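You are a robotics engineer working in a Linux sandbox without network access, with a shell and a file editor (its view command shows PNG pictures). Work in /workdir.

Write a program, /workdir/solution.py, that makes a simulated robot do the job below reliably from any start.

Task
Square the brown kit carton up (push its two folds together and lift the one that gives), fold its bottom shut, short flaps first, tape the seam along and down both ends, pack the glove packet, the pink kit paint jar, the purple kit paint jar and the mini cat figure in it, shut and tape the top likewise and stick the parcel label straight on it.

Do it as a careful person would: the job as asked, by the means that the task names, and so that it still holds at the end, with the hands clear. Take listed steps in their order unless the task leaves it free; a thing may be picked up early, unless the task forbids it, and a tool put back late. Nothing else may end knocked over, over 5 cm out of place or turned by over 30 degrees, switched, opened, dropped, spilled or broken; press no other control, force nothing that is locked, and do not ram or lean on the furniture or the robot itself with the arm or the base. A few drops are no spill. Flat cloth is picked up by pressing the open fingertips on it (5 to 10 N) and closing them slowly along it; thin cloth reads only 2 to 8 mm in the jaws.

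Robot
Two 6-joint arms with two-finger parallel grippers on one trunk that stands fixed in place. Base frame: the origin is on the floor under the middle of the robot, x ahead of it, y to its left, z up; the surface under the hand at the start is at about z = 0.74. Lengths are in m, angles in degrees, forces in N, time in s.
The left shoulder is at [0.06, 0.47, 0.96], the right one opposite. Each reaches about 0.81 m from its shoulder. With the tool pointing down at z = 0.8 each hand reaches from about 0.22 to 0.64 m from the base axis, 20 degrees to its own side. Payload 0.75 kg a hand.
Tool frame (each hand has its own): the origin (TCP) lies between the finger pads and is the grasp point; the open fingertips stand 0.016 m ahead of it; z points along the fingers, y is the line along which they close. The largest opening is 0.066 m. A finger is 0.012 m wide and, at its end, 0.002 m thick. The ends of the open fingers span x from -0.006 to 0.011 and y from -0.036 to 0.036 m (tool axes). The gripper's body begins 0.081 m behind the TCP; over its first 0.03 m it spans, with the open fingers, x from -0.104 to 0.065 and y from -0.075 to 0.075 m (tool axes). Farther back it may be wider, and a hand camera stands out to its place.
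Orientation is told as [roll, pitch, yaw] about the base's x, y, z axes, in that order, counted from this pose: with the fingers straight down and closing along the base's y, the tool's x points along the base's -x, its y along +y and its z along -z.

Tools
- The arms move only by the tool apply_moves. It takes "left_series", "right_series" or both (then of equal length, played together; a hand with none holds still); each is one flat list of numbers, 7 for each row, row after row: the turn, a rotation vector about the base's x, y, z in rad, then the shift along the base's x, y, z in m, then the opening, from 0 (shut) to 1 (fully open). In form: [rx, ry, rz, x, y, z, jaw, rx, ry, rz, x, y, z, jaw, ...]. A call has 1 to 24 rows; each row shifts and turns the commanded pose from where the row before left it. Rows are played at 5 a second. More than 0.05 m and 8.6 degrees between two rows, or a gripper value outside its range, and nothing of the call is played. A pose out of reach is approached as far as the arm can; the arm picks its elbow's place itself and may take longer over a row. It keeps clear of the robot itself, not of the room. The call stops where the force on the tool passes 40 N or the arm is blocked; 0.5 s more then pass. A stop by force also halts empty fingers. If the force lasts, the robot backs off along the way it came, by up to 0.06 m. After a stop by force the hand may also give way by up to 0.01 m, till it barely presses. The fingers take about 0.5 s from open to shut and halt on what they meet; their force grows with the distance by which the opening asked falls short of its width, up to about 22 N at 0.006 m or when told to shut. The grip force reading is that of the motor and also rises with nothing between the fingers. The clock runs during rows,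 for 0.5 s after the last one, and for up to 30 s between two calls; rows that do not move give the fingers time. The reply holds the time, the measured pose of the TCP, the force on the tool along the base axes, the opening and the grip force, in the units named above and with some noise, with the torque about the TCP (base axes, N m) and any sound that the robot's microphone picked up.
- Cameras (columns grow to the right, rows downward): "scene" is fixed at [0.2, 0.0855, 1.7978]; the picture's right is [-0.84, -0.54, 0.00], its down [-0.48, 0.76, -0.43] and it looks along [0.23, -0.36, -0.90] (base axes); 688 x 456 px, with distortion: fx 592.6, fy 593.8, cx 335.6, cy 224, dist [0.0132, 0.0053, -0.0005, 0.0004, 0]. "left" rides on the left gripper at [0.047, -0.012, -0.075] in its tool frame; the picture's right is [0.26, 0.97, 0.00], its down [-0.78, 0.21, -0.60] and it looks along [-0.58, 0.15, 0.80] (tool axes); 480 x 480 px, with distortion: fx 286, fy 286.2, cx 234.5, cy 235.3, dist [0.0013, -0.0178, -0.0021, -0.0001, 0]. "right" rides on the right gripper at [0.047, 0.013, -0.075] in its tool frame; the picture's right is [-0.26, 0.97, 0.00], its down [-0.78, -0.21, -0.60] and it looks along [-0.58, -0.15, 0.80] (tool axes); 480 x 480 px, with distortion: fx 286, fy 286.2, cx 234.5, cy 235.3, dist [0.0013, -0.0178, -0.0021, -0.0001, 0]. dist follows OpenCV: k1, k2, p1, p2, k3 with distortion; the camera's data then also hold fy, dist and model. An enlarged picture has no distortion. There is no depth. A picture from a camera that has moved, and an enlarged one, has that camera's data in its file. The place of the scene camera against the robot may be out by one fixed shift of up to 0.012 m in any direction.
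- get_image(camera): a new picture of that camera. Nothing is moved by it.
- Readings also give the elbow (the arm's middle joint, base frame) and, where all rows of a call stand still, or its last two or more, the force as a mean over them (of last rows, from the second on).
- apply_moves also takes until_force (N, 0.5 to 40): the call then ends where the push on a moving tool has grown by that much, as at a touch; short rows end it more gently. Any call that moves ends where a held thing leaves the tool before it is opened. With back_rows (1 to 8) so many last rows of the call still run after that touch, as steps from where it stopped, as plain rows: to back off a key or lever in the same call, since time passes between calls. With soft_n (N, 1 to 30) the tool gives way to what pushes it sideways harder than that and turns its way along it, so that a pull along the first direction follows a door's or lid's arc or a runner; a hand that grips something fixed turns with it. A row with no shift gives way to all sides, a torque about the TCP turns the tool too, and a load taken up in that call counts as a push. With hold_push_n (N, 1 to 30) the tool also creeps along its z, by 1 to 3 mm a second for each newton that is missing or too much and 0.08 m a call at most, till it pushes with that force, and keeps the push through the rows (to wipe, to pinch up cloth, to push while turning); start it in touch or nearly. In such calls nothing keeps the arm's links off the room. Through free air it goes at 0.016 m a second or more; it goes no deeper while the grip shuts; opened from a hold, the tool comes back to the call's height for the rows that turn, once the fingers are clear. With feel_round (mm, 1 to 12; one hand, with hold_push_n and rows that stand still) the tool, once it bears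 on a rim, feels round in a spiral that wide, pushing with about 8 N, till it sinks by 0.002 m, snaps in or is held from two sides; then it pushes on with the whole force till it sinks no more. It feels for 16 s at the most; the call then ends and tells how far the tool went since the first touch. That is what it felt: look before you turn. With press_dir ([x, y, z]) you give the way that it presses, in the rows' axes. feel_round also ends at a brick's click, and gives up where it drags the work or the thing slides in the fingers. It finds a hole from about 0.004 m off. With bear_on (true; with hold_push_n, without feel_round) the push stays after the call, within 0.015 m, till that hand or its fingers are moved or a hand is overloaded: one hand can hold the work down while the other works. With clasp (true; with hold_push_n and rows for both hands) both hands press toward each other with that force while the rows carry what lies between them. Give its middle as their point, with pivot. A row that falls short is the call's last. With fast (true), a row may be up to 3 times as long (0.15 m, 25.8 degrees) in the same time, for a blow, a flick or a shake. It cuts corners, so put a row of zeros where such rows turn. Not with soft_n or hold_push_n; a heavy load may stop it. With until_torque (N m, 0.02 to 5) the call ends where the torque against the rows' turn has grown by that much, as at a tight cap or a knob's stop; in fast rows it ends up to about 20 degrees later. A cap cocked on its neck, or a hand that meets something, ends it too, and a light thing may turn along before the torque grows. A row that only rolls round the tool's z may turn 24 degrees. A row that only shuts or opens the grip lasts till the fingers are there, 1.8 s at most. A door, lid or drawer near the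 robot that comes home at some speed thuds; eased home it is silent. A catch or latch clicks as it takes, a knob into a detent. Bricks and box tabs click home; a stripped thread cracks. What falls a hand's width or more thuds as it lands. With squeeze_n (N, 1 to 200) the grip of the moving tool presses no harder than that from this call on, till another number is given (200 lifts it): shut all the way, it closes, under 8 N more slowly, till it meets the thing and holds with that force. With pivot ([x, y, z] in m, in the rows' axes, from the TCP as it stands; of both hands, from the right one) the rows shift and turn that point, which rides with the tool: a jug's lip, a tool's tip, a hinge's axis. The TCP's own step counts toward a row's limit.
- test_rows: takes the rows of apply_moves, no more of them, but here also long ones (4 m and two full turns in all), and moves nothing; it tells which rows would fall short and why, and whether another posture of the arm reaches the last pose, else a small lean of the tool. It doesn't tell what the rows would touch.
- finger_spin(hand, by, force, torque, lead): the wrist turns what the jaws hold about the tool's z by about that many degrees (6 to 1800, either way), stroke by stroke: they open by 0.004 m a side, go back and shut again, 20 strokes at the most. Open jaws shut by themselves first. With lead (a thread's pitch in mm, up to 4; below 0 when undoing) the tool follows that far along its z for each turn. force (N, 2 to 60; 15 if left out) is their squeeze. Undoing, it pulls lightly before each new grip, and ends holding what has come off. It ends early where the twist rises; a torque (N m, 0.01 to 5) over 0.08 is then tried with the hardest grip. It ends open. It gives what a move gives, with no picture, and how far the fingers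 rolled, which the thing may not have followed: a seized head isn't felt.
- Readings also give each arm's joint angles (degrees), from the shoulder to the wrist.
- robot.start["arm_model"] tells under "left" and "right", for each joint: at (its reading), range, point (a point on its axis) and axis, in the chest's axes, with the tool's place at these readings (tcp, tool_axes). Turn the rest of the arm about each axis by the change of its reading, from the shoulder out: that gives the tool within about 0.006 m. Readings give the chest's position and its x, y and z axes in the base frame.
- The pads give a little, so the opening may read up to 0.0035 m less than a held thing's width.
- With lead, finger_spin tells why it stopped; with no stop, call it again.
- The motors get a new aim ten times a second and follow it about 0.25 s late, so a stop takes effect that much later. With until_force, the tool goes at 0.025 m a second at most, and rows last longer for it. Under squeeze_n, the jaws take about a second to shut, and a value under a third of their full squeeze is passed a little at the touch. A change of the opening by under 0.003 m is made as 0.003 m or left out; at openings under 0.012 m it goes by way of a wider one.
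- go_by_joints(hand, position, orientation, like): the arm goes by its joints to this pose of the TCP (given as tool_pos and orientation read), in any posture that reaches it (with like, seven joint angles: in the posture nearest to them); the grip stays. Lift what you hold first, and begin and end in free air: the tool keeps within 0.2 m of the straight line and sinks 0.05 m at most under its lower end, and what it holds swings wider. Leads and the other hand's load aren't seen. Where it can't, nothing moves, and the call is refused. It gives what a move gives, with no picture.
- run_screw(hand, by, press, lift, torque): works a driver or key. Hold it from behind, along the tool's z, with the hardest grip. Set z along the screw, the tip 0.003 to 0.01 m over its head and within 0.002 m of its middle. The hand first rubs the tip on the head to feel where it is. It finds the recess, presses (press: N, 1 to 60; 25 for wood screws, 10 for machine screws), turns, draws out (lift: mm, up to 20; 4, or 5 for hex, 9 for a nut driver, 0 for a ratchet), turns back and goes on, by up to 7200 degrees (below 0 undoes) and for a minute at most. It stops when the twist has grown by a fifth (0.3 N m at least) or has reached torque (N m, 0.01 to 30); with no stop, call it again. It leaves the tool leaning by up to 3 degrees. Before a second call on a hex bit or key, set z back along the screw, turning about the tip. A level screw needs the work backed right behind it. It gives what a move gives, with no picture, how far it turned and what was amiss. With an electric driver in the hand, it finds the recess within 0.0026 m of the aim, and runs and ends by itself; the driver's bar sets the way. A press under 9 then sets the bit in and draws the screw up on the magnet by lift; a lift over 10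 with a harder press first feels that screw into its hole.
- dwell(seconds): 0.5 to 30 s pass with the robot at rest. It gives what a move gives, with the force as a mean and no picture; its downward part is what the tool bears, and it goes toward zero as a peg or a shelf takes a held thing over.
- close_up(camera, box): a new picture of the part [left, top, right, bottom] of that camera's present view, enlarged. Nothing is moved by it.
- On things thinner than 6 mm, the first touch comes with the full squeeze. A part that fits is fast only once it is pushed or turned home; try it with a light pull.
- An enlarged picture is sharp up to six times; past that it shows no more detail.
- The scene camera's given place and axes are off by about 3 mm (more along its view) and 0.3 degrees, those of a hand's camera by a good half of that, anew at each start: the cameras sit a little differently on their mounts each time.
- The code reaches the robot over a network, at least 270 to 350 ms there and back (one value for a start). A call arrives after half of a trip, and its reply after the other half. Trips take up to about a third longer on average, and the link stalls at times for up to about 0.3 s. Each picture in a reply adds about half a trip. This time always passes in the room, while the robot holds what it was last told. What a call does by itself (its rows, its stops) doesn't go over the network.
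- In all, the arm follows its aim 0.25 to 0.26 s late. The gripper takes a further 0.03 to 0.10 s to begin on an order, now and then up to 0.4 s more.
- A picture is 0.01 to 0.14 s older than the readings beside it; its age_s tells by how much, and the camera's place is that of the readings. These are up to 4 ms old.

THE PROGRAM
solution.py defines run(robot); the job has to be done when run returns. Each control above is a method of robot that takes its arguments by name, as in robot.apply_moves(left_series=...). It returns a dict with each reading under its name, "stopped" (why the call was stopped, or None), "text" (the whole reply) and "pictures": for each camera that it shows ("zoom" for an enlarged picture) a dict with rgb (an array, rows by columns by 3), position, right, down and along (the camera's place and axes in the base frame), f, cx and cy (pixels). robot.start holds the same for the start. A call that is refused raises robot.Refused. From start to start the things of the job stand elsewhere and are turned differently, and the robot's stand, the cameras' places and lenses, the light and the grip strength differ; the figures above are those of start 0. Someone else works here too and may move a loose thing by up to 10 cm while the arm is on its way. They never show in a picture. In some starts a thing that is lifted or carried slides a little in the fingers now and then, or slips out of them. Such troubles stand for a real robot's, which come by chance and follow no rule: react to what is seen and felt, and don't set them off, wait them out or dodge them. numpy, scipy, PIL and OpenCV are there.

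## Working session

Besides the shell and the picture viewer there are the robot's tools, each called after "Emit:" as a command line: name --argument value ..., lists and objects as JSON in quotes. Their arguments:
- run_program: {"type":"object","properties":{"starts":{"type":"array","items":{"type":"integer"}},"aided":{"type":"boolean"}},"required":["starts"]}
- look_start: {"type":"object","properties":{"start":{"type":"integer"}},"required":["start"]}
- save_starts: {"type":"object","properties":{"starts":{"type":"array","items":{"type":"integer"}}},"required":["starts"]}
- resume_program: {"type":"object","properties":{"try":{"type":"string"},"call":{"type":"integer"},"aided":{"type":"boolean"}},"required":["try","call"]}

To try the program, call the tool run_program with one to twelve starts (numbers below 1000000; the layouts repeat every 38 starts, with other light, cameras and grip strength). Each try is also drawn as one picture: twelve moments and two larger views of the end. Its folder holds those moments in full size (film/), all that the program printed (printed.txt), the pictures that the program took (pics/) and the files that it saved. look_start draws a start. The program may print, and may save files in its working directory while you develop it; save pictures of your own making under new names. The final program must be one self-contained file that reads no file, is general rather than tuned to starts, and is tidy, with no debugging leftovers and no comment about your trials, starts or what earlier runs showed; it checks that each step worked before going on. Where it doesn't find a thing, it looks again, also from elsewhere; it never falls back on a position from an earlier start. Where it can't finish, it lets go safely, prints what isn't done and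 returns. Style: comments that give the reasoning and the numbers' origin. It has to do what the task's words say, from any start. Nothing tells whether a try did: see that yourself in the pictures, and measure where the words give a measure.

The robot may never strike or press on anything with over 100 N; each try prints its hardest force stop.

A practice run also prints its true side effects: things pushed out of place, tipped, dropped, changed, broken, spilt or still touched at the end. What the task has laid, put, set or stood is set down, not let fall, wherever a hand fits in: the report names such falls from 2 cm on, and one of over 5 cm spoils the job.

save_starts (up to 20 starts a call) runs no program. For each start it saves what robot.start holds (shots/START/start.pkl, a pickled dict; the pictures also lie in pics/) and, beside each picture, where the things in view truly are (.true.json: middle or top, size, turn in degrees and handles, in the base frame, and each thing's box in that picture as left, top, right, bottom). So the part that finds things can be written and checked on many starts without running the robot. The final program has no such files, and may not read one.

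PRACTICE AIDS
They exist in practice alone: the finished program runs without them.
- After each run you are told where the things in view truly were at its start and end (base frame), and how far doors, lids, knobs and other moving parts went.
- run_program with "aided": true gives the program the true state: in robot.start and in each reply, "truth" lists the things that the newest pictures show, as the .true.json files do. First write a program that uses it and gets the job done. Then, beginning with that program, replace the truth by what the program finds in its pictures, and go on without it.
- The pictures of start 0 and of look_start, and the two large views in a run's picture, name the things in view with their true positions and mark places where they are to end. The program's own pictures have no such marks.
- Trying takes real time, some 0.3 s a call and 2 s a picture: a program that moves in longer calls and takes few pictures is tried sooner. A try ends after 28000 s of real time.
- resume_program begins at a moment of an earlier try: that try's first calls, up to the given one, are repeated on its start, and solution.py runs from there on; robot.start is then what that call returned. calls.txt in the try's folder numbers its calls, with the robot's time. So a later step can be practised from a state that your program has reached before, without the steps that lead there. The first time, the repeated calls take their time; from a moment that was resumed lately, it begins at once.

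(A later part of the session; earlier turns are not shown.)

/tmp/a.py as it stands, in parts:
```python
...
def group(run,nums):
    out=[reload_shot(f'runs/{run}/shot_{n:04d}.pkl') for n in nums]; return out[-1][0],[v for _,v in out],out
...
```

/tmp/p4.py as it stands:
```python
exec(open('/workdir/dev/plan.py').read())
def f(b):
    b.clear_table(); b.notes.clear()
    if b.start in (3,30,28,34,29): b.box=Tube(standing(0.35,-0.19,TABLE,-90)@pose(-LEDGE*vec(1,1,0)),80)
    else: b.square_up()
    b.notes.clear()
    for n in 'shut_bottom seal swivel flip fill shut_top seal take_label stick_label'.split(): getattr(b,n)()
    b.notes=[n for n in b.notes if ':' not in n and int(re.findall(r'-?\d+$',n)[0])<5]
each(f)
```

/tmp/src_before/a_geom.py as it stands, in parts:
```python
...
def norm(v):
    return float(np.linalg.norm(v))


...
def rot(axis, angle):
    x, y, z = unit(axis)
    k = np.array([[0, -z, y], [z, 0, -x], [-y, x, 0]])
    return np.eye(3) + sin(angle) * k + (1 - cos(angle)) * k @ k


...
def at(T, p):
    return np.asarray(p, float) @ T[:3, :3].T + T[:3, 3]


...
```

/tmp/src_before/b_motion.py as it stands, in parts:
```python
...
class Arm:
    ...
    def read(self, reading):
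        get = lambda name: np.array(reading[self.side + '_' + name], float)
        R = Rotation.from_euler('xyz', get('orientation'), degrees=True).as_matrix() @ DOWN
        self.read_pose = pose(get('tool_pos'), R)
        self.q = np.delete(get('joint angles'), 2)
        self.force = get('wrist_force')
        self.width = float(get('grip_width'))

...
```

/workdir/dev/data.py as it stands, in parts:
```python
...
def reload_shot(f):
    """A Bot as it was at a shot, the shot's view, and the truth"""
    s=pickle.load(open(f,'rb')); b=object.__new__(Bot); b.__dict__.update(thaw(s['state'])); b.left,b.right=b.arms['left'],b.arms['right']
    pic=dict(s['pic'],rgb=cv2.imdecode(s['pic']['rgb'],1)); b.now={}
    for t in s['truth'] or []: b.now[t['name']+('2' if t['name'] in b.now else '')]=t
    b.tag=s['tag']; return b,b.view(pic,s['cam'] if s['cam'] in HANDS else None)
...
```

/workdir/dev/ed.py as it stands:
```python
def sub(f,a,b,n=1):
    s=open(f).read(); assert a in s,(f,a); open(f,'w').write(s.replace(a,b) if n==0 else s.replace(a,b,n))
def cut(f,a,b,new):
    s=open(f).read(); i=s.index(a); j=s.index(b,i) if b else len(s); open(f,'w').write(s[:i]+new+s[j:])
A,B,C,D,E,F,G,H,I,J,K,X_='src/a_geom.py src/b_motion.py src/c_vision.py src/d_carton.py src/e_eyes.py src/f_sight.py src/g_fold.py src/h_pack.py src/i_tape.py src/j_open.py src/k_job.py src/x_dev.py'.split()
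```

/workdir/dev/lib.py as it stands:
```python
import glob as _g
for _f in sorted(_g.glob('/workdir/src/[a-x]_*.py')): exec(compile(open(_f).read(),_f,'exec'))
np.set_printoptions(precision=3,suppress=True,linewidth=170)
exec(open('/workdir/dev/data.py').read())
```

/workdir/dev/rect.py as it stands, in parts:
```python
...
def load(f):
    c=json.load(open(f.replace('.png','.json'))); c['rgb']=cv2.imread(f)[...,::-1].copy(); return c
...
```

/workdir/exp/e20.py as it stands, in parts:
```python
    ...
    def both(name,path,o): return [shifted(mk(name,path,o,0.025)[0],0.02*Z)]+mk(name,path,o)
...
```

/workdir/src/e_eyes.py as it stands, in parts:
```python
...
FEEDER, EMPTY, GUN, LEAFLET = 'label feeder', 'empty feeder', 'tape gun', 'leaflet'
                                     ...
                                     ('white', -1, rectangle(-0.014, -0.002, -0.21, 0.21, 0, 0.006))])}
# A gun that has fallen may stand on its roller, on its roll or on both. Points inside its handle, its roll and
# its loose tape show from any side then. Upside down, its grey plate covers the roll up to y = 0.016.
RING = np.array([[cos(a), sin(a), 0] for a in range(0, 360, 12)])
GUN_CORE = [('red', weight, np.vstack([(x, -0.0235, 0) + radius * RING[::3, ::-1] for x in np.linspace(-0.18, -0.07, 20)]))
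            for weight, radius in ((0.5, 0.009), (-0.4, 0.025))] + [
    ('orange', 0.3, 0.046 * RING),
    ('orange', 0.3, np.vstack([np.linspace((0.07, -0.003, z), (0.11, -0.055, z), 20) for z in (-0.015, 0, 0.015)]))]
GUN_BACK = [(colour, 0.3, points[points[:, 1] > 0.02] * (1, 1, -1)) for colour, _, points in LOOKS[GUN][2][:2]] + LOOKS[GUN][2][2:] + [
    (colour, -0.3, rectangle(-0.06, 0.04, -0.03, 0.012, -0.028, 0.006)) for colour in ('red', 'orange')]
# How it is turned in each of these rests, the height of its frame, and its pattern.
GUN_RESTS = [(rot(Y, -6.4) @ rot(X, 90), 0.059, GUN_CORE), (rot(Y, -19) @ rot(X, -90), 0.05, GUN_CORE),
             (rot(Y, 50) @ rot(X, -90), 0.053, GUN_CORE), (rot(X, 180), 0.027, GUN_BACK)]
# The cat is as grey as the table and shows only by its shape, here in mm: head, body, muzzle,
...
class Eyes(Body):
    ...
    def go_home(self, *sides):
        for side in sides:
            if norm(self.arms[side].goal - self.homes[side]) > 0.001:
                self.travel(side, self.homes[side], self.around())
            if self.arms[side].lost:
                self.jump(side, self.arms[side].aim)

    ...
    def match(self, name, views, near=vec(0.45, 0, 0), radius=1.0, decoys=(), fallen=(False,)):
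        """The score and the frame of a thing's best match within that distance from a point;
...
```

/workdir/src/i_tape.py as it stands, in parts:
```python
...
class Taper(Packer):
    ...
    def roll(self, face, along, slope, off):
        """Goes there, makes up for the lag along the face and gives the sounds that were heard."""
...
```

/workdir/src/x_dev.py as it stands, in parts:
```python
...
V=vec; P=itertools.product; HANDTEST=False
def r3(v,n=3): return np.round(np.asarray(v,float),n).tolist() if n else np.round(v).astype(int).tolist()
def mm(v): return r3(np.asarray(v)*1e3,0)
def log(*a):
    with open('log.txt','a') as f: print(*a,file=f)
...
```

```bash
cd /workdir && python3 - <<'EOF'
exec(open('dev/ed.py').read())
sub(E,"""GUN_RESTS = [(rot(Y, -6.4) @ rot(X, 90), 0.059, GUN_CORE), (rot(Y, -19) @ rot(X, -90), 0.05, GUN_CORE),
             (rot(Y, 50) @ rot(X, -90), 0.053, GUN_CORE), (rot(X, 180), 0.027, GUN_BACK)]""",
"""GUN_RESTS = [(rot(Y, -6.4) @ rot(X, 90), 0.059, GUN_CORE), (rot(X, 180), 0.027, GUN_BACK)] + [
    (rot(Y, slope) @ rot(X, -90), 0.051, GUN_CORE) for slope in np.linspace(-19, 50, 6)]""")
sub(E,"""# A gun that has fallen may stand on its roller, on its roll or on both. Points inside its handle, its roll and
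# its loose tape show from any side then. Upside down, its grey plate covers the roll up to y = 0.016.""",
"""# A gun that has fallen may stand on its roller, or at any slope on its roll. Points inside its handle, its roll
# and its loose tape show from any side then. Upside down, its grey plate covers the roll up to y = 0.016.""")
sub(E,"            if self.arms[side].lost:\n","            if self.arms[side].lost or norm(self.arms[side].lag) > 0.02:  # friction leaves under 0.01\n")
EOF
cat dev/guneval.py; cat dev/data.py | head -50; sed -n 260,300p src/e_eyes.py
```

```text
exec(open('/workdir/dev/offline.py').read())
HP=V(-0.130,-0.0266,0)
def one(b,views,near,tag,t=None):
    t0=time.time(); sc,K=b.match(GUN,views,near,0.2,fallen=(False,True)); e=''
    if t: e=f"true tilt {t['tilt']} handle err {mm(at(K,HP)-at(b.gauge,V(*t['handles'][0])))}"
    print(tag,f'{sc:.2f}',mm(K[:3,3]),round(heading(K[:3,0])),r3(K[2,:3],2),e,f'{time.time()-t0:.1f}s',flush=True); return K
if sys.argv[1]=='278':
    b,view=tidy_run('133_start278'); ims=[]
    for ns,near in (((399,401,403,406,408),(0.52,-0.25)),((414,416,418),(0.55,-0.28)),((425,427,429,434,436),(0.6,-0.3)),((439,441,443,445,447),(0.6,-0.3)),((637,639,641,643,645),(0.6,-0.3))):
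        vs=[view(n) for n in ns]; K=one(b,vs,V(*near,0.77),str(ns[0]))
        ims+=[dots(v,at(K,GUN_POINTS),r=2)[:456,:] for v in vs[:3]]
    mont(ims,6,300)
else:
    S=pickle.load(open('v/gunsets.pkl','rb')); seen=set()
    for d,fs,t in S[int(sys.argv[1])::2]:
        key=(d,tuple(t['centre']))
        if key in seen: continue
        seen.add(key); bv=[reload_shot(f) for f in fs]; b=bv[0][0]
        one(b,[v for _,v in bv],b.places[GUN][:3,3],os.path.basename(d)+' '+os.path.basename(fs[0])[5:9],t)
import glob,json,os,time
def shots(run): return [pickle.load(open(f,'rb')) for f in sorted(glob.glob(f'/workdir/runs/{run}/shot_*.pkl'))]
def mont(ims,cols,w,out='/workdir/v/a.png'):
    ims=[cv2.resize(np.clip(i,0,255).astype(np.uint8),(w,int(i.shape[0]*w/i.shape[1])),interpolation=cv2.INTER_AREA) for i in ims]
    ims=[np.dstack([i]*3) if i.ndim==2 else i for i in ims]
    rows=[ims[k:k+cols] for k in range(0,len(ims),cols)]; o=[]
    for r in rows:
        R_=np.zeros((max(i.shape[0] for i in r),cols*w,3),np.uint8)
        for k,i in enumerate(r): R_[:i.shape[0],k*w:(k+1)*w]=i
        o.append(R_)
    cv2.imwrite(out,np.vstack(o)[...,::-1])
def load(run):
    """Eyes with the views of a survey run, the truth, the shots"""
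    start=int(run.split('start')[1]); st=pickle.load(open(f'/workdir/shots/{start}/start.pkl','rb')) if start<38 else None
    class R: pass
    R.start=st; b=Eyes(R); S=shots(run); T={}
    for s in S:
        for t in s['truth'] or []: T[t['name']+(str(t['centre']) if 'jar' in t['name'] else '')]=t
    def view(s):
        for h in HANDS: b.arms[h].q=s['q'][h]; b.arms[h].width=s['w'][h]
        v=b.view(s['pic'],s['cam'] if s['cam'] in HANDS else None); v.tag=s['tag']; return v
    return b,view,S,T
RUNS=[os.path.basename(d) for d in sorted(glob.glob('/workdir/runs/079_*'),key=lambda d:int(d.split('start')[1]))]
def calibrated(run):
    b,view,S,T=load(run); c=pickle.load(open(f'/workdir/runs/{run}/cal.pkl','rb'))
    for h in HANDS: b.arms[h].__dict__.update(c['arms'][h])
    b.__dict__.update(c['own']); F={}
    for k,t in T.items():
        if 'centre' in t and 'yaw' in t: F[k]=c['gauge']@pose(t['centre'],rot(Z,t['yaw']))
    return b,[view(s) for s in S],F
def rect(v,K,z,half,n=160,im=None):
    a=np.linspace(-half,half,n); x,y=np.meshgrid(a,-a); P_=at(K,np.stack([x,y,0*x+z],-1)); c,w=v.look_up(v.rgb if im is None else im,P_)
    return c*(0.4+0.6*(w[...,None] if c.ndim==3 else w)),w.mean()
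def reload_shot(f):
    """A Bot as it was at a shot, the shot's view, and the truth"""
    s=pickle.load(open(f,'rb')); b=object.__new__(Bot); b.__dict__.update(thaw(s['state'])); b.left,b.right=b.arms['left'],b.arms['right']
    pic=dict(s['pic'],rgb=cv2.imdecode(s['pic']['rgb'],1)); b.now={}
    for t in s['truth'] or []: b.now[t['name']+('2' if t['name'] in b.now else '')]=t
    b.tag=s['tag']; return b,b.view(pic,s['cam'] if s['cam'] in HANDS else None)
def dots(v,P_,c=(0,255,0),im=None,r=1):
    im=np.clip(v.rgb,0,255).astype(np.uint8).copy() if im is None else im
    for p in v.pixels(P_).reshape(-1,2): cv2.circle(im,tuple(int(x) for x in np.clip(np.round(p),-9,9999)),r,c,-1)
    return im
        return self.match(name, views, near, 0.14 + 0.06 * (name == GUN), fallen=(False, True))

    def find_again(self, name):
        """Looks for a thing from several sides near its last place, and then all over the table."""
        self.go_home(*HANDS)
        matches, views = [self.look_closer(name, self.places[name][:3, 3])], []
        while matches[-1][0] < SURE[name] and len(matches) < 4:
            views = views or self.look_everywhere()
            guess = self.match(name, views, decoys=[frame[:3, 3] for _, frame in matches], fallen=(False, True))[1]
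            matches.append(self.look_closer(name, guess[:3, 3]))
        score, self.places[name] = max(matches, key=lambda match: match[0] * (1.3 if match is matches[0] else 1))
        if score < 0.5 * SURE[name]:
            raise Trouble(f'the {name} is not to be seen')

    def check_place(self, side, name):
        """Looks at a thing from the hand just over it, or else from the scene camera. Gives the move
        from its supposed place to its true one, or None if the way to it has to be planned anew."""
        old = self.places[name]
        view = self.look(side) if side else self.look_down(old[:3, 3], 0.17)
        # Someone may have moved it by 10 cm. One picture doesn't do to find the cat that far off.
        score, frame = max((self.match(name, [view], old[:3, 3], radius, fallen=[toppled(old)])
                            for radius in (0.02, 0.11)[:2 - (name == CAT)]), key=lambda match: match[0])
        behind_arm = not side and likeness([view], LOOKS[name][2][:1], old)[1] < 0.5
        if score >= SURE[name] and not behind_arm:
            self.places[name] = slid(old, (*(frame - old)[:2, 3], wrap(heading(frame[:3, 0]) - heading(old[:3, 0]), 180)))
        elif old is not self.confirmed:
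            self.find_again(name)
            if norm((self.places[name] - old)[:2, 3]) < 0.01:  # it is there, but shows badly from above
                self.confirmed = self.places[name]
            return None
        return self.places[name] @ inv(old) if norm((self.places[name] - old)[:2, 3]) < 0.025 else None

    def calibrate(self, views, first):
        """Fits the errors of the arms and cameras, so that all views agree on the flat carton's
        edges. The spreads are those that the robot's description gives, in degrees and mm."""
        arm_spread = [0.7, 0.4, 0.4, 2.5, 1.5, 2.5] + [3] * 3 + [0.15] * 3 + [1.5] * 3 + [0.2] * 3
        spread = vec(30, 30, 10, *[8] * 3, *[0.3] * 3, *arm_spread * 2)
        edges, self.box = flat_edges(), Tube(first)

        def adopt(p):
            self.box.frame = slid(first, p[:3] * (0.001, 0.001, 1))
```

```bash
cd /workdir && cat > /tmp/ge.py <<'EOF'
exec(open('/workdir/dev/lib.py').read())
HP=V(-0.130,-0.0266,0)
import re
jobs=[]
for d in sorted(glob.glob('runs/136_start*')):
    last=None
    for l in open(d+'/log.txt'):
        m=re.match(r'(\d+) AGAIN tape gun',l)
        if m:
            tr=l.split('true')[1]
            if tr==last and 'None' not in tr: continue
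            last=tr; n=int(m.group(1)); fs=[f for f in sorted(glob.glob(d+'/shot_*.pkl')) if n-14<=int(f[-8:-4])<=n and 'look_closer' in pickle.load(open(f,'rb'))['tag']]
            jobs.append((d,n,fs[-5:]))
for d,n,fs in jobs[int(sys.argv[1])::4]:
    bv=[reload_shot(f) for f in fs]; b=bv[0][0]; t=next((x.now['red tape gun'] for x,_ in bv[::-1] if 'red tape gun' in x.now),None)
    if not t or t['tilt']<20: continue
    t0=time.time(); sc,K=b.match(GUN,[v for _,v in bv],b.places[GUN][:3,3],0.2,fallen=(False,True))
    print(d[-8:],n,f'{sc:.2f}',r3(K[2,:3],2),'z',t['centre'][2],'tilt',t['tilt'],'handle err',mm(at(K,HP)-at(b.gauge,V(*t['handles'][0]))),f'{time.time()-t0:.1f}s',flush=True)
EOF
for i in 0 1 2 3; do OMP_NUM_THREADS=1 python3 /tmp/ge.py $i > /tmp/ge$i.txt 2>&1 & done; wait; cat /tmp/ge?.txt | sort; nproc
```

```text
6_start1 149 0.67 [0.33, -0.95, 0.0] z 0.789 tilt 90 handle err [-10, -7, 2] 17.9s
6_start1 272 0.74 [0.0, 0.0, -1.0] z 0.767 tilt 176 handle err [-1, 2, 6] 17.8s
6_start1 323 0.76 [-0.38, -0.92, 0.0] z 0.817 tilt 90 handle err [7, -3, -8] 17.0s
6_start1 346 0.67 [0.33, -0.95, 0.0] z 0.789 tilt 90 handle err [-5, -8, 2] 16.4s
6_start6 74 0.61 [-0.77, -0.64, 0.0] z 0.784 tilt 90 handle err [16, 87, 156] 8.7s
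_start10 76 0.75 [0.09, -1.0, 0.0] z 0.802 tilt 90 handle err [12, -7, -14] 18.9s
_start10 94 0.79 [0.33, -0.95, 0.0] z 0.789 tilt 90 handle err [-1, -6, 2] 18.4s
_start14 150 0.79 [-0.59, -0.81, 0.0] z 0.817 tilt 90 handle err [-12, 17, 16] 17.2s
_start14 171 0.73 [0.33, -0.95, 0.0] z 0.789 tilt 90 handle err [4, -7, 2] 17.1s
_start14 280 0.76 [0.33, -0.95, 0.0] z 0.789 tilt 90 handle err [2, -3, 2] 17.3s
_start14 300 0.73 [0.33, -0.95, 0.0] z 0.789 tilt 90 handle err [3, -4, 2] 17.9s
_start21 148 0.74 [-0.38, -0.92, 0.0] z 0.817 tilt 90 handle err [6, 7, -8] 17.6s
_start21 184 0.74 [-0.38, -0.92, 0.0] z 0.817 tilt 90 handle err [10, 0, -8] 18.1s
_start21 260 0.73 [-0.38, -0.92, 0.0] z 0.817 tilt 90 handle err [10, 0, -8] 18.0s
_start28 195 0.72 [0.33, -0.95, 0.0] z 0.789 tilt 90 handle err [0, -6, 2] 9.2s
_start28 78 0.70 [0.33, -0.95, 0.0] z 0.789 tilt 90 handle err [-1, 4, 2] 17.9s
_start33 71 0.73 [0.33, -0.95, 0.0] z 0.789 tilt 90 handle err [0, -2, 2] 17.9s
start278 211 0.76 [0.0, 0.0, -1.0] z 0.767 tilt 175 handle err [0, -3, 6] 18.7s
start278 230 0.77 [0.0, 0.0, -1.0] z 0.767 tilt 176 handle err [-1, -1, 6] 18.4s
start278 281 0.78 [-0.59, -0.81, 0.0] z 0.817 tilt 90 handle err [-14, 9, 16] 17.9s
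start278 299 0.73 [0.33, -0.95, 0.0] z 0.789 tilt 90 handle err [1, -18, 2] 17.8s
start278 72 0.78 [-0.77, -0.64, 0.0] z 0.827 tilt 90 handle err [-2, 8, 0] 18.3s
2
```

```bash
cd /workdir && python3 - <<'EOF'
exec(open('dev/ed.py').read())
sub(E,"for slope in np.linspace(-19, 50, 6)]","for slope in (-19, 2, 27, 50)]")
sub(E,"""# A gun that has fallen may stand on its roller, or at any slope on its roll. Points inside its handle, its roll
# and its loose tape show from any side then. Upside down, its grey plate covers the roll up to y = 0.016.""",
"""# A gun that has fallen may stand on its roller, or at several slopes on its roll. Points inside its handle, its
# roll and its loose tape show from any side then. Upside down, its grey plate covers the roll up to y = 0.016.""")
EOF
cat dev/p4.py | head -40; cat dev/final.py; (OMP_NUM_THREADS=1 timeout 250 python3 dev/p4.py 0 13 > /tmp/a.txt 2>&1 & OMP_NUM_THREADS=1 timeout 250 python3 dev/p4.py 21 30 > /tmp/b.txt 2>&1; wait); tail -20 /tmp/a.txt /tmp/b.txt | cut -c1-220
```

```text
exec(open('/workdir/dev/plan.py').read())
def f(b):
    b.make_room(); b.square_up(); b.notes.clear()
    for n in 'shut_bottom seal swivel flip fill shut_top seal take_label stick_label put_back'.split(): getattr(b,n)()
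    b.notes=[n for n in b.notes if n[:2]=='L:' or ':' not in n and int(re.findall(r'-?\d+$',n)[0])<5]
each(f)
import glob
head='''"""Makes up a flat carton, packs four things in it, tapes it and labels it.

The hands first survey the table, and the errors of the arms and cameras are fitted to the flat
carton's outline. The carton is squared up and stood on its top flaps. Its bottom is folded shut
and taped, both hands turn it over, and it is packed, shut, taped and labelled. Each step is
checked by a picture, the jaws' opening or the tape's sound, and is repeated if it has failed.

The classes build on one another: Body moves the arms, Eyes and Watcher find the things and the
carton, Folder, Packer, Taper and Opener hold the skills, and Job puts them in order.
"""
'''
open('/workdir/solution.py','w').write(head+'\n\n\n'.join(open(f).read().strip('\n') for f in sorted(glob.glob('/workdir/src/[a-k]_*.py')))+'\n')
tail: option used in invalid context -- 2
```

```bash
cd /workdir && cat /tmp/a.txt /tmp/b.txt | cut -c1-300; python3 dev/final.py && python3 -c "
import ast;ast.parse(open('solution.py').read())" && wc -l solution.py && cp solution.py old/final_137.py && rm -rf old/src_137 && cp -r src old/src_137 && awk 'length>160' solution.py | wc -l
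```

```text
0 L:(1, -20)  [729 calls 3487 rows 42s]
13 L:(1, -20)  [690 calls 3345 rows 32s]
21 L:(1, -20)  [681 calls 3359 rows 43s]
30 L:(-1, 20)  [725 calls 3445 rows 51s]
2730 solution.py
0
```

Emit:
run_program --starts '[279,280,281,282,283,284,285,286,287,288,289,290]'

```text
start 279: the program ran to its end; ended at 1856 s after 1035 calls; force stops 0; side effects: none; picture: runs/137_start279/film.png
truly, at the start (base frame, m): glove packet middle [0.431, 0.08, 0.753], turned -43.0 degrees; brown kit carton inside top [0.411, -0.137, 0.818], turned -112.0 degrees; kit paint jar middle [0.597, 0.017, 0.765], turned 12.0 degrees; kit paint jar middle [0.448, 0.176, 0.765], turned -86.0 degrees; mini cat figure middle [0.32, -0.01, 0.778], turned 138.0 degrees; parcel label middle [0.561, 0.196, 0.815], turned -84.0 degrees; brown kit carton back bottom flap middle [0.313, -0.259, 0.751], turned to 0.0 degrees (shut 90.0, open 0.0); brown kit carton back wall middle [0.395, -0.293, 0.751], turned to 178.0 degrees (shut 90.0, open 0.0); brown kit carton front bottom flap middle [0.37, -0.12, 0.742], turned to 0.0 degrees (shut 90.0, open 0.0); brown kit carton left bottom flap middle [0.387, -0.089, 0.748], turned to 0.0 degrees (shut 90.0, open 0.0); brown kit carton left wall middle [0.466, -0.122, 0.748], turned to 2.0 degrees (shut 90.0, open 0.0); brown kit carton back top flap middle [0.477, -0.327, 0.751], turned to 0.0 degrees (shut 90.0, open 0.0); brown kit carton front top flap middle [0.535, -0.188, 0.742], turned to 0.0 degrees (shut 90.0, open 0.0); brown kit carton left top flap middle [0.544, -0.154, 0.748], turned to 0.0 degrees (shut 90.0, open 0.0); label feeder middle [0.587, 0.199, 0.777], turned -84.0 degrees
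truly, at the end (base frame, m): brown kit carton middle [0.306, -0.166, 0.792], turned 124.0 degrees; mini cat figure middle [0.37, -0.124, 0.782], turned 130.0 degrees; parcel label middle [0.394, -0.103, 0.845], turned -145.0 degrees; brown kit carton left top flap middle [0.408, -0.182, 0.838], turned to 92.1 degrees (shut 90.0, open 0.0); brown kit carton front top flap middle [0.338, -0.145, 0.843], turned to 90.3 degrees (shut 90.0, open 0.0); brown kit carton left wall middle [0.431, -0.213, 0.792], turned to 87.4 degrees (shut 90.0, open 0.0); brown kit carton right wall middle [0.305, -0.028, 0.792], turned to 87.4 degrees (shut 90.0, open 0.0); brown kit carton right top flap middle [0.328, -0.059, 0.839], turned to 90.3 degrees (shut 90.0, open 0.0); brown kit carton back top flap middle [0.398, -0.096, 0.843], turned to 90.2 degrees (shut 90.0, open 0.0); label feeder middle [0.587, 0.199, 0.777], turned -84.0 degrees; red tape gun middle [0.574, -0.497, 0.769], turned 5.0 degrees; brown kit carton back wall middle [0.43, -0.075, 0.792], turned to 92.6 degrees (shut 90.0, open 0.0)
truly, parts that move: brown kit carton back bottom flap turns from 90 (shut) to 0 (open) degrees: 0 at the start, -6.4 to 90.4 on the way, 90 at the end; brown kit carton back wall turns from 90 (shut) to 0 (open) degrees: 178 at the start, 45 to 178 on the way, 92.6 at the end; brown kit carton front bottom flap turns from 90 (shut) to 0 (open) degrees: 0 at the start, -2.2 to 90.4 on the way, 90 at the end; brown kit carton left bottom flap turns from 90 (shut) to 0 (open) degrees: 0 at the start, 0 to 150.9 on the way, 89.7 at the end; brown kit carton left wall turns from 90 (shut) to 0 (open) degrees: 2 at the start, 2 to 135 on the way, 87.4 at the end; brown kit carton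 back top flap turns from 90 (shut) to 0 (open) degrees: 0 at the start, -100.5 to 90.3 on the way, 90.2 at the end; brown kit carton front top flap turns from 90 (shut) to 0 (open) degrees: 0 at the start, -99 to 90.4 on the way, 90.3 at the end; brown kit carton left top flap turns from 90 (shut) to 0 (open) degrees: 0 at the start, -2.3 to 154.8 on the way, 92.1 at the end
The carton is packed, taped and labelled.

start 280: the program ran to its end; ended at 2074 s after 1161 calls; force stops 0; side effects: none; picture: runs/137_start280/film.png
truly, at the start (base frame, m): brown kit carton middle [0.474, -0.205, 0.742], turned -90.0 degrees; glove packet middle [0.331, -0.039, 0.753], turned 128.0 degrees; brown kit carton inside top [0.429, -0.205, 0.818], turned -90.0 degrees; kit paint jar middle [0.524, -0.02, 0.765], turned -102.0 degrees; kit paint jar middle [0.45, 0.169, 0.765], turned 29.0 degrees; mini cat figure middle [0.309, 0.1, 0.778], turned 25.0 degrees; parcel label middle [0.594, 0.095, 0.815], turned -90.0 degrees; brown kit carton left bottom flap middle [0.389, -0.17, 0.748], turned to 0.0 degrees (shut 90.0, open 0.0); brown kit carton front bottom flap middle [0.385, -0.205, 0.742], turned to 0.0 degrees (shut 90.0, open 0.0); brown kit carton left wall middle [0.474, -0.17, 0.748], turned to 2.0 degrees (shut 90.0, open 0.0); brown kit carton back bottom flap middle [0.385, -0.355, 0.751], turned to 0.0 degrees (shut 90.0, open 0.0); brown kit carton back wall middle [0.474, -0.355, 0.751], turned to 178.0 degrees (shut 90.0, open 0.0); brown kit carton left top flap middle [0.559, -0.17, 0.748], turned to 0.0 degrees (shut 90.0, open 0.0); brown kit carton front top flap middle [0.563, -0.205, 0.742], turned to 0.0 degrees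 (shut 90.0, open 0.0); brown kit carton back top flap middle [0.563, -0.355, 0.751], turned to 0.0 degrees (shut 90.0, open 0.0); label feeder middle [0.62, 0.095, 0.777], turned -90.0 degrees
truly, at the end (base frame, m): brown kit carton middle [0.296, -0.156, 0.792], turned 119.0 degrees; mini cat figure middle [0.363, -0.12, 0.782], turned 117.0 degrees; parcel label middle [0.389, -0.1, 0.845], turned -150.0 degrees; brown kit carton left top flap middle [0.396, -0.18, 0.839], turned to 90.4 degrees (shut 90.0, open 0.0); brown kit carton left wall middle [0.416, -0.212, 0.792], turned to 87.4 degrees (shut 90.0, open 0.0); brown kit carton front top flap middle [0.329, -0.137, 0.843], turned to 90.3 degrees (shut 90.0, open 0.0); brown kit carton right wall middle [0.306, -0.018, 0.792], turned to 87.4 degrees (shut 90.0, open 0.0); brown kit carton right top flap middle [0.326, -0.05, 0.836], turned to 94.8 degrees (shut 90.0, open 0.0); brown kit carton back top flap middle [0.393, -0.093, 0.843], turned to 90.4 degrees (shut 90.0, open 0.0); red tape gun middle [0.49, -0.63, 0.769], turned 13.0 degrees; brown kit carton back wall middle [0.426, -0.074, 0.792], turned to 92.6 degrees (shut 90.0, open 0.0)
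truly, parts that move: brown kit carton left bottom flap turns from 90 (shut) to 0 (open) degrees: 0 at the start, 0 to 149.2 on the way, 89.7 at the end; brown kit carton front bottom flap turns from 90 (shut) to 0 (open) degrees: 0 at the start, -1.3 to 90.4 on the way, 90 at the end; brown kit carton left wall turns from 90 (shut) to 0 (open) degrees: 2 at the start, 2 to 135 on the way, 87.4 at the end; brown kit carton back bottom flap turns from 90 (shut) to 0 (open) degrees: 0 at the start, -8.3 to 90.4 on the way, 90 at the end; brown kit carton back wall turns from 90 (shut) to 0 (open) degrees: 178 at the start, 45 to 178 on the way, 92.6 at the end; brown kit carton left top flap turns from 90 (shut) to 0 (open) degrees: 0 at the start, -0.6 to 151 on the way, 90.4 at the end; brown kit carton front top flap turns from 90 (shut) to 0 (open) degrees: 0 at the start, -100.8 to 90.3 on the way, 90.3 at the end; brown kit carton back top flap turns from 90 (shut) to 0 (open) degrees: 0 at the start, -102 to 90.4 on the way, 90.4 at the end
The carton is packed, taped and labelled.

start 281: the program ran to its end; ended at 1932 s after 1068 calls; force stops 0; side effects: none; picture: runs/137_start281/film.png
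truly, at the start (base frame, m): brown kit carton middle [0.443, -0.274, 0.742], turned -100.0 degrees; glove packet middle [0.524, 0.24, 0.753], turned -35.0 degrees; brown kit carton inside top [0.399, -0.266, 0.818], turned -100.0 degrees; kit paint jar middle [0.543, -0.066, 0.765], turned -164.0 degrees; kit paint jar middle [0.409, -0.051, 0.765], turned 119.0 degrees; mini cat figure middle [0.633, -0.126, 0.778], turned -2.0 degrees; parcel label middle [0.598, 0.078, 0.815], turned -114.0 degrees; brown kit carton left bottom flap middle [0.365, -0.225, 0.748], turned to 0.0 degrees (shut 90.0, open 0.0); brown kit carton front bottom flap middle [0.355, -0.258, 0.742], turned to 0.0 degrees (shut 90.0, open 0.0); brown kit carton left wall middle [0.449, -0.239, 0.748], turned to 2.0 degrees (shut 90.0, open 0.0); brown kit carton back bottom flap middle [0.33, -0.406, 0.751], turned to 0.0 degrees (shut 90.0, open 0.0); brown kit carton left top flap middle [0.533, -0.253, 0.748], turned to 0.0 degrees (shut 90.0, open 0.0); brown kit carton front top flap middle [0.53, -0.289, 0.742], turned to 0.0 degrees (shut 90.0, open 0.0); brown kit carton back wall middle [0.418, -0.421, 0.751], turned to 178.0 degrees (shut 90.0, open 0.0); label feeder middle [0.621, 0.068, 0.777], turned -114.0 degrees; brown kit carton back top flap middle [0.505, -0.436, 0.751], turned to 0.0 degrees (shut 90.0, open 0.0)
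truly, at the end (base frame, m): brown kit carton middle [0.307, -0.156, 0.792], turned 124.0 degrees; mini cat figure middle [0.372, -0.109, 0.782], turned -57.0 degrees; parcel label middle [0.399, -0.097, 0.845], turned -146.0 degrees; brown kit carton right wall middle [0.307, -0.018, 0.792], turned to 87.4 degrees (shut 90.0, open 0.0); brown kit carton right top flap middle [0.329, -0.049, 0.839], turned to 90.3 degrees (shut 90.0, open 0.0); red tape gun middle [0.515, -0.625, 0.769], turned 20.0 degrees; brown kit carton left top flap middle [0.408, -0.174, 0.838], turned to 91.3 degrees (shut 90.0, open 0.0); brown kit carton left wall middle [0.431, -0.204, 0.792], turned to 87.4 degrees (shut 90.0, open 0.0); brown kit carton back top flap middle [0.399, -0.087, 0.843], turned to 90.3 degrees (shut 90.0, open 0.0); brown kit carton front top flap middle [0.338, -0.135, 0.843], turned to 90.3 degrees (shut 90.0, open 0.0); brown kit carton back wall middle [0.431, -0.066, 0.792], turned to 92.6 degrees (shut 90.0, open 0.0)
truly, parts that move: brown kit carton left bottom flap turns from 90 (shut) to 0 (open) degrees: 0 at the start, -0.5 to 156.8 on the way, 91.7 at the end; brown kit carton front bottom flap turns from 90 (shut) to 0 (open) degrees: 0 at the start, -0.5 to 90.5 on the way, 90 at the end; brown kit carton left wall turns from 90 (shut) to 0 (open) degrees: 2 at the start, 2 to 135 on the way, 87.4 at the end; brown kit carton back bottom flap turns from 90 (shut) to 0 (open) degrees: 0 at the start, -7.2 to 90.4 on the way, 90 at the end; brown kit carton left top flap turns from 90 (shut) to 0 (open) degrees: 0 at the start, -1.7 to 158.5 on the way, 91.3 at the end; brown kit carton front top flap turns from 90 (shut) to 0 (open) degrees: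 0 at the start, -103.4 to 90.3 on the way, 90.3 at the end; brown kit carton back wall turns from 90 (shut) to 0 (open) degrees: 178 at the start, 45 to 178 on the way, 92.6 at the end; brown kit carton back top flap turns from 90 (shut) to 0 (open) degrees: 0 at the start, -99.9 to 90.4 on the way, 90.3 at the end
The carton is packed, taped and labelled.

start 282: the program ran to its end; ended at 1775 s after 1019 calls; force stops 1, the hardest at 40 N; side effects: none; picture: runs/137_start282/film.png
truly, at the start (base frame, m): brown kit carton middle [0.385, -0.13, 0.742], turned -118.0 degrees; glove packet middle [0.338, 0.055, 0.753], turned 16.0 degrees; brown kit carton inside top [0.345, -0.109, 0.818], turned -118.0 degrees; kit paint jar middle [0.302, 0.169, 0.765], turned -1.0 degrees; kit paint jar middle [0.552, -0.043, 0.765], turned -31.0 degrees; mini cat figure middle [0.303, 0.273, 0.778], turned 119.0 degrees; parcel label middle [0.413, 0.189, 0.815], turned -82.0 degrees; brown kit carton left wall middle [0.401, -0.099, 0.748], turned to 2.0 degrees (shut 90.0, open 0.0); brown kit carton left top flap middle [0.477, -0.138, 0.748], turned to 0.0 degrees (shut 90.0, open 0.0); brown kit carton front top flap middle [0.464, -0.171, 0.742], turned to 0.0 degrees (shut 90.0, open 0.0); brown kit carton back wall middle [0.316, -0.263, 0.751], turned to 178.0 degrees (shut 90.0, open 0.0); label feeder middle [0.439, 0.192, 0.777], turned -82.0 degrees; brown kit carton left bottom flap middle [0.326, -0.06, 0.748], turned to 0.0 degrees (shut 90.0, open 0.0); brown kit carton front bottom flap middle [0.306, -0.089, 0.742], turned to 0.0 degrees (shut 90.0, open 0.0); brown kit carton back top flap middle [0.394, -0.304, 0.751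], turned to 0.0 degrees (shut 90.0, open 0.0); brown kit carton back bottom flap middle [0.237, -0.222, 0.751], turned to 0.0 degrees (shut 90.0, open 0.0)
truly, at the end (base frame, m): brown kit carton middle [0.309, -0.164, 0.792], turned 126.0 degrees; mini cat figure middle [0.371, -0.119, 0.782], turned -53.0 degrees; parcel label middle [0.4, -0.097, 0.845], turned -144.0 degrees; label feeder middle [0.439, 0.192, 0.777], turned -82.0 degrees; red tape gun middle [0.426, -0.52, 0.769], turned 29.0 degrees; brown kit carton left top flap middle [0.411, -0.177, 0.838], turned to 92.0 degrees (shut 90.0, open 0.0); brown kit carton front top flap middle [0.34, -0.141, 0.843], turned to 90.3 degrees (shut 90.0, open 0.0); brown kit carton left wall middle [0.435, -0.207, 0.792], turned to 87.5 degrees (shut 90.0, open 0.0); brown kit carton right wall middle [0.305, -0.025, 0.792], turned to 87.5 degrees (shut 90.0, open 0.0); brown kit carton right top flap middle [0.328, -0.055, 0.839], turned to 90.2 degrees (shut 90.0, open 0.0); brown kit carton back top flap middle [0.399, -0.091, 0.843], turned to 90.3 degrees (shut 90.0, open 0.0); brown kit carton back wall middle [0.43, -0.069, 0.792], turned to 92.5 degrees (shut 90.0, open 0.0)
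truly, parts that move: brown kit carton left wall turns from 90 (shut) to 0 (open) degrees: 2 at the start, 2 to 135 on the way, 87.5 at the end; brown kit carton left top flap turns from 90 (shut) to 0 (open) degrees: 0 at the start, -1 to 156.8 on the way, 92 at the end; brown kit carton front top flap turns from 90 (shut) to 0 (open) degrees: 0 at the start, -101.6 to 90.4 on the way, 90.3 at the end; brown kit carton back wall turns from 90 (shut) to 0 (open) degrees: 178 at the start, 45 to 178 on the way, 92.5 at the end; brown kit carton left bottom flap turns from 90 (shut) to 0 (open) degrees: 0 at the start, 0 to 153.2 on the way, 89.7 at the end; brown kit carton front bottom flap turns from 90 (shut) to 0 (open) degrees: 0 at the start, -0.1 to 90.4 on the way, 90 at the end; brown kit carton back top flap turns from 90 (shut) to 0 (open) degrees: 0 at the start, -99.3 to 90.4 on the way, 90.3 at the end; brown kit carton back bottom flap turns from 90 (shut) to 0 (open) degrees: 0 at the start, -6.2 to 90.5 on the way, 90 at the end
The carton is packed, taped and labelled.

start 283: the program ran to its end; ended at 2093 s after 1138 calls; force stops 0; side effects: none; picture: runs/137_start283/film.png
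truly, at the start (base frame, m): brown kit carton middle [0.402, -0.195, 0.742], turned -78.0 degrees; glove packet middle [0.402, 0.042, 0.753], turned 52.0 degrees; brown kit carton inside top [0.359, -0.204, 0.818], turned -78.0 degrees; kit paint jar middle [0.351, 0.228, 0.765], turned 155.0 degrees; kit paint jar middle [0.304, 0.112, 0.765], turned -158.0 degrees; mini cat figure middle [0.479, 0.254, 0.778], turned -74.0 degrees; parcel label middle [0.527, 0.053, 0.815], turned -61.0 degrees; label feeder middle [0.549, 0.065, 0.777], turned -61.0 degrees; brown kit carton left bottom flap middle [0.312, -0.178, 0.748], turned to 0.0 degrees (shut 90.0, open 0.0); brown kit carton front bottom flap middle [0.315, -0.213, 0.742], turned to 0.0 degrees (shut 90.0, open 0.0); brown kit carton left wall middle [0.395, -0.16, 0.748], turned to 2.0 degrees (shut 90.0, open 0.0); brown kit carton left top flap middle [0.478, -0.143, 0.748], turned to 0.0 degrees (shut 90.0, open 0.0); brown kit carton back bottom flap middle [0.346, -0.36, 0.751], turned to 0.0 degrees (shut 90.0, open 0.0); brown kit carton front top flap middle [0.489, -0.177, 0.742], turned to 0.0 degrees (shut 90.0, open 0.0); brown kit carton back wall middle [0.433, -0.341, 0.751], turned to 178.0 degrees (shut 90.0, open 0.0)
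truly, at the end (base frame, m): brown kit carton middle [0.301, -0.165, 0.792], turned 123.0 degrees; mini cat figure middle [0.365, -0.121, 0.782], turned 126.0 degrees; parcel label middle [0.389, -0.102, 0.845], turned -147.0 degrees; brown kit carton left top flap middle [0.402, -0.182, 0.838], turned to 91.9 degrees (shut 90.0, open 0.0); brown kit carton front top flap middle [0.332, -0.143, 0.843], turned to 90.3 degrees (shut 90.0, open 0.0); brown kit carton left wall middle [0.425, -0.213, 0.792], turned to 87.4 degrees (shut 90.0, open 0.0); red tape gun middle [0.488, -0.519, 0.769], turned 18.0 degrees; brown kit carton right wall middle [0.301, -0.026, 0.792], turned to 87.4 degrees (shut 90.0, open 0.0); brown kit carton right top flap middle [0.323, -0.057, 0.839], turned to 90.8 degrees (shut 90.0, open 0.0); brown kit carton back top flap middle [0.393, -0.095, 0.843], turned to 90.3 degrees (shut 90.0, open 0.0); label feeder middle [0.545, 0.076, 0.777], turned -63.0 degrees; brown kit carton back wall middle [0.425, -0.074, 0.792], turned to 92.6 degrees (shut 90.0, open 0.0)
truly, parts that move: brown kit carton left bottom flap turns from 90 (shut) to 0 (open) degrees: 0 at the start, 0 to 152.4 on the way, 89.7 at the end; brown kit carton front bottom flap turns from 90 (shut) to 0 (open) degrees: 0 at the start, -1.1 to 90.4 on the way, 90 at the end; brown kit carton left wall turns from 90 (shut) to 0 (open) degrees: 2 at the start, 2 to 135 on the way, 87.4 at the end; brown kit carton left top flap turns from 90 (shut) to 0 (open) degrees: 0 at the start, -2.1 to 154.2 on the way, 91.9 at the end; brown kit carton back bottom flap turns from 90 (shut) to 0 (open) degrees: 0 at the start, -7.4 to 90.4 on the way, 90 at the end; brown kit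 carton front top flap turns from 90 (shut) to 0 (open) degrees: 0 at the start, -102.1 to 90.4 on the way, 90.3 at the end; brown kit carton back wall turns from 90 (shut) to 0 (open) degrees: 178 at the start, 45 to 178 on the way, 92.6 at the end; brown kit carton back top flap turns from 90 (shut) to 0 (open) degrees: 0 at the start, -99 to 90.4 on the way, 90.3 at the end
The carton is packed, taped and labelled.

start 284: the program ran to its end; ended at 2252 s after 1169 calls; force stops 0; side effects: none; picture: runs/137_start284/film.png
truly, at the start (base frame, m): brown kit carton middle [0.472, -0.206, 0.742], turned -78.0 degrees; glove packet middle [0.349, 0.324, 0.753], turned -36.0 degrees; brown kit carton inside top [0.428, -0.215, 0.818], turned -78.0 degrees; kit paint jar middle [0.342, 0.198, 0.765], turned 164.0 degrees; kit paint jar middle [0.354, -0.02, 0.765], turned 60.0 degrees; mini cat figure middle [0.475, 0.011, 0.778], turned 127.0 degrees; parcel label middle [0.574, 0.144, 0.815], turned -88.0 degrees; brown kit carton left bottom flap middle [0.381, -0.19, 0.748], turned to 0.0 degrees (shut 90.0, open 0.0); brown kit carton front bottom flap middle [0.385, -0.225, 0.742], turned to 0.1 degrees (shut 90.0, open 0.0); brown kit carton left wall middle [0.464, -0.172, 0.748], turned to 2.0 degrees (shut 90.0, open 0.0); brown kit carton back bottom flap middle [0.416, -0.371, 0.751], turned to 0.0 degrees (shut 90.0, open 0.0); brown kit carton left top flap middle [0.547, -0.154, 0.748], turned to 0.0 degrees (shut 90.0, open 0.0); brown kit carton back wall middle [0.503, -0.353, 0.751], turned to 178.0 degrees (shut 90.0, open 0.0); brown kit carton front top flap middle [0.559, -0.188, 0.742], turned to 0.0 degrees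 (shut 90.0, open 0.0); label feeder middle [0.6, 0.146, 0.777], turned -88.0 degrees; brown kit carton back top flap middle [0.59, -0.334, 0.751], turned to 0.0 degrees (shut 90.0, open 0.0)
truly, at the end (base frame, m): brown kit carton middle [0.306, -0.164, 0.792], turned 125.0 degrees; mini cat figure middle [0.368, -0.123, 0.782], turned -46.0 degrees; parcel label middle [0.393, -0.1, 0.845], turned -145.0 degrees; brown kit carton left top flap middle [0.408, -0.179, 0.837], turned to 93.7 degrees (shut 90.0, open 0.0); brown kit carton front top flap middle [0.338, -0.142, 0.843], turned to 90.3 degrees (shut 90.0, open 0.0); brown kit carton left wall middle [0.432, -0.21, 0.792], turned to 87.4 degrees (shut 90.0, open 0.0); red tape gun middle [0.471, -0.526, 0.769], turned 2.0 degrees; brown kit carton right wall middle [0.304, -0.026, 0.792], turned to 87.4 degrees (shut 90.0, open 0.0); brown kit carton right top flap middle [0.327, -0.056, 0.839], turned to 90.1 degrees (shut 90.0, open 0.0); brown kit carton back top flap middle [0.398, -0.093, 0.843], turned to 90.3 degrees (shut 90.0, open 0.0); label feeder middle [0.6, 0.145, 0.777], turned -88.0 degrees; brown kit carton back wall middle [0.429, -0.071, 0.792], turned to 92.6 degrees (shut 90.0, open 0.0)
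truly, parts that move: brown kit carton left bottom flap turns from 90 (shut) to 0 (open) degrees: 0 at the start, 0 to 152.7 on the way, 89.7 at the end; brown kit carton front bottom flap turns from 90 (shut) to 0 (open) degrees: 0.1 at the start, -0.8 to 90.4 on the way, 90 at the end; brown kit carton left wall turns from 90 (shut) to 0 (open) degrees: 2 at the start, 2 to 135 on the way, 87.4 at the end; brown kit carton back bottom flap turns from 90 (shut) to 0 (open) degrees: 0 at the start, -6.6 to 90.4 on the way, 90 at the end; brown kit carton left top flap turns from 90 (shut) to 0 (open) degrees: 0 at the start, -1.3 to 155.1 on the way, 93.7 at the end; brown kit carton back wall turns from 90 (shut) to 0 (open) degrees: 178 at the start, 45 to 178 on the way, 92.6 at the end; brown kit carton front top flap turns from 90 (shut) to 0 (open) degrees: 0 at the start, -98.9 to 90.4 on the way, 90.3 at the end; brown kit carton back top flap turns from 90 (shut) to 0 (open) degrees: 0 at the start, -99.6 to 90.4 on the way, 90.3 at the end
The carton is packed, taped and labelled.

start 285: the program ran to its end; ended at 2152 s after 1143 calls; force stops 0; side effects: none; picture: runs/137_start285/film.png
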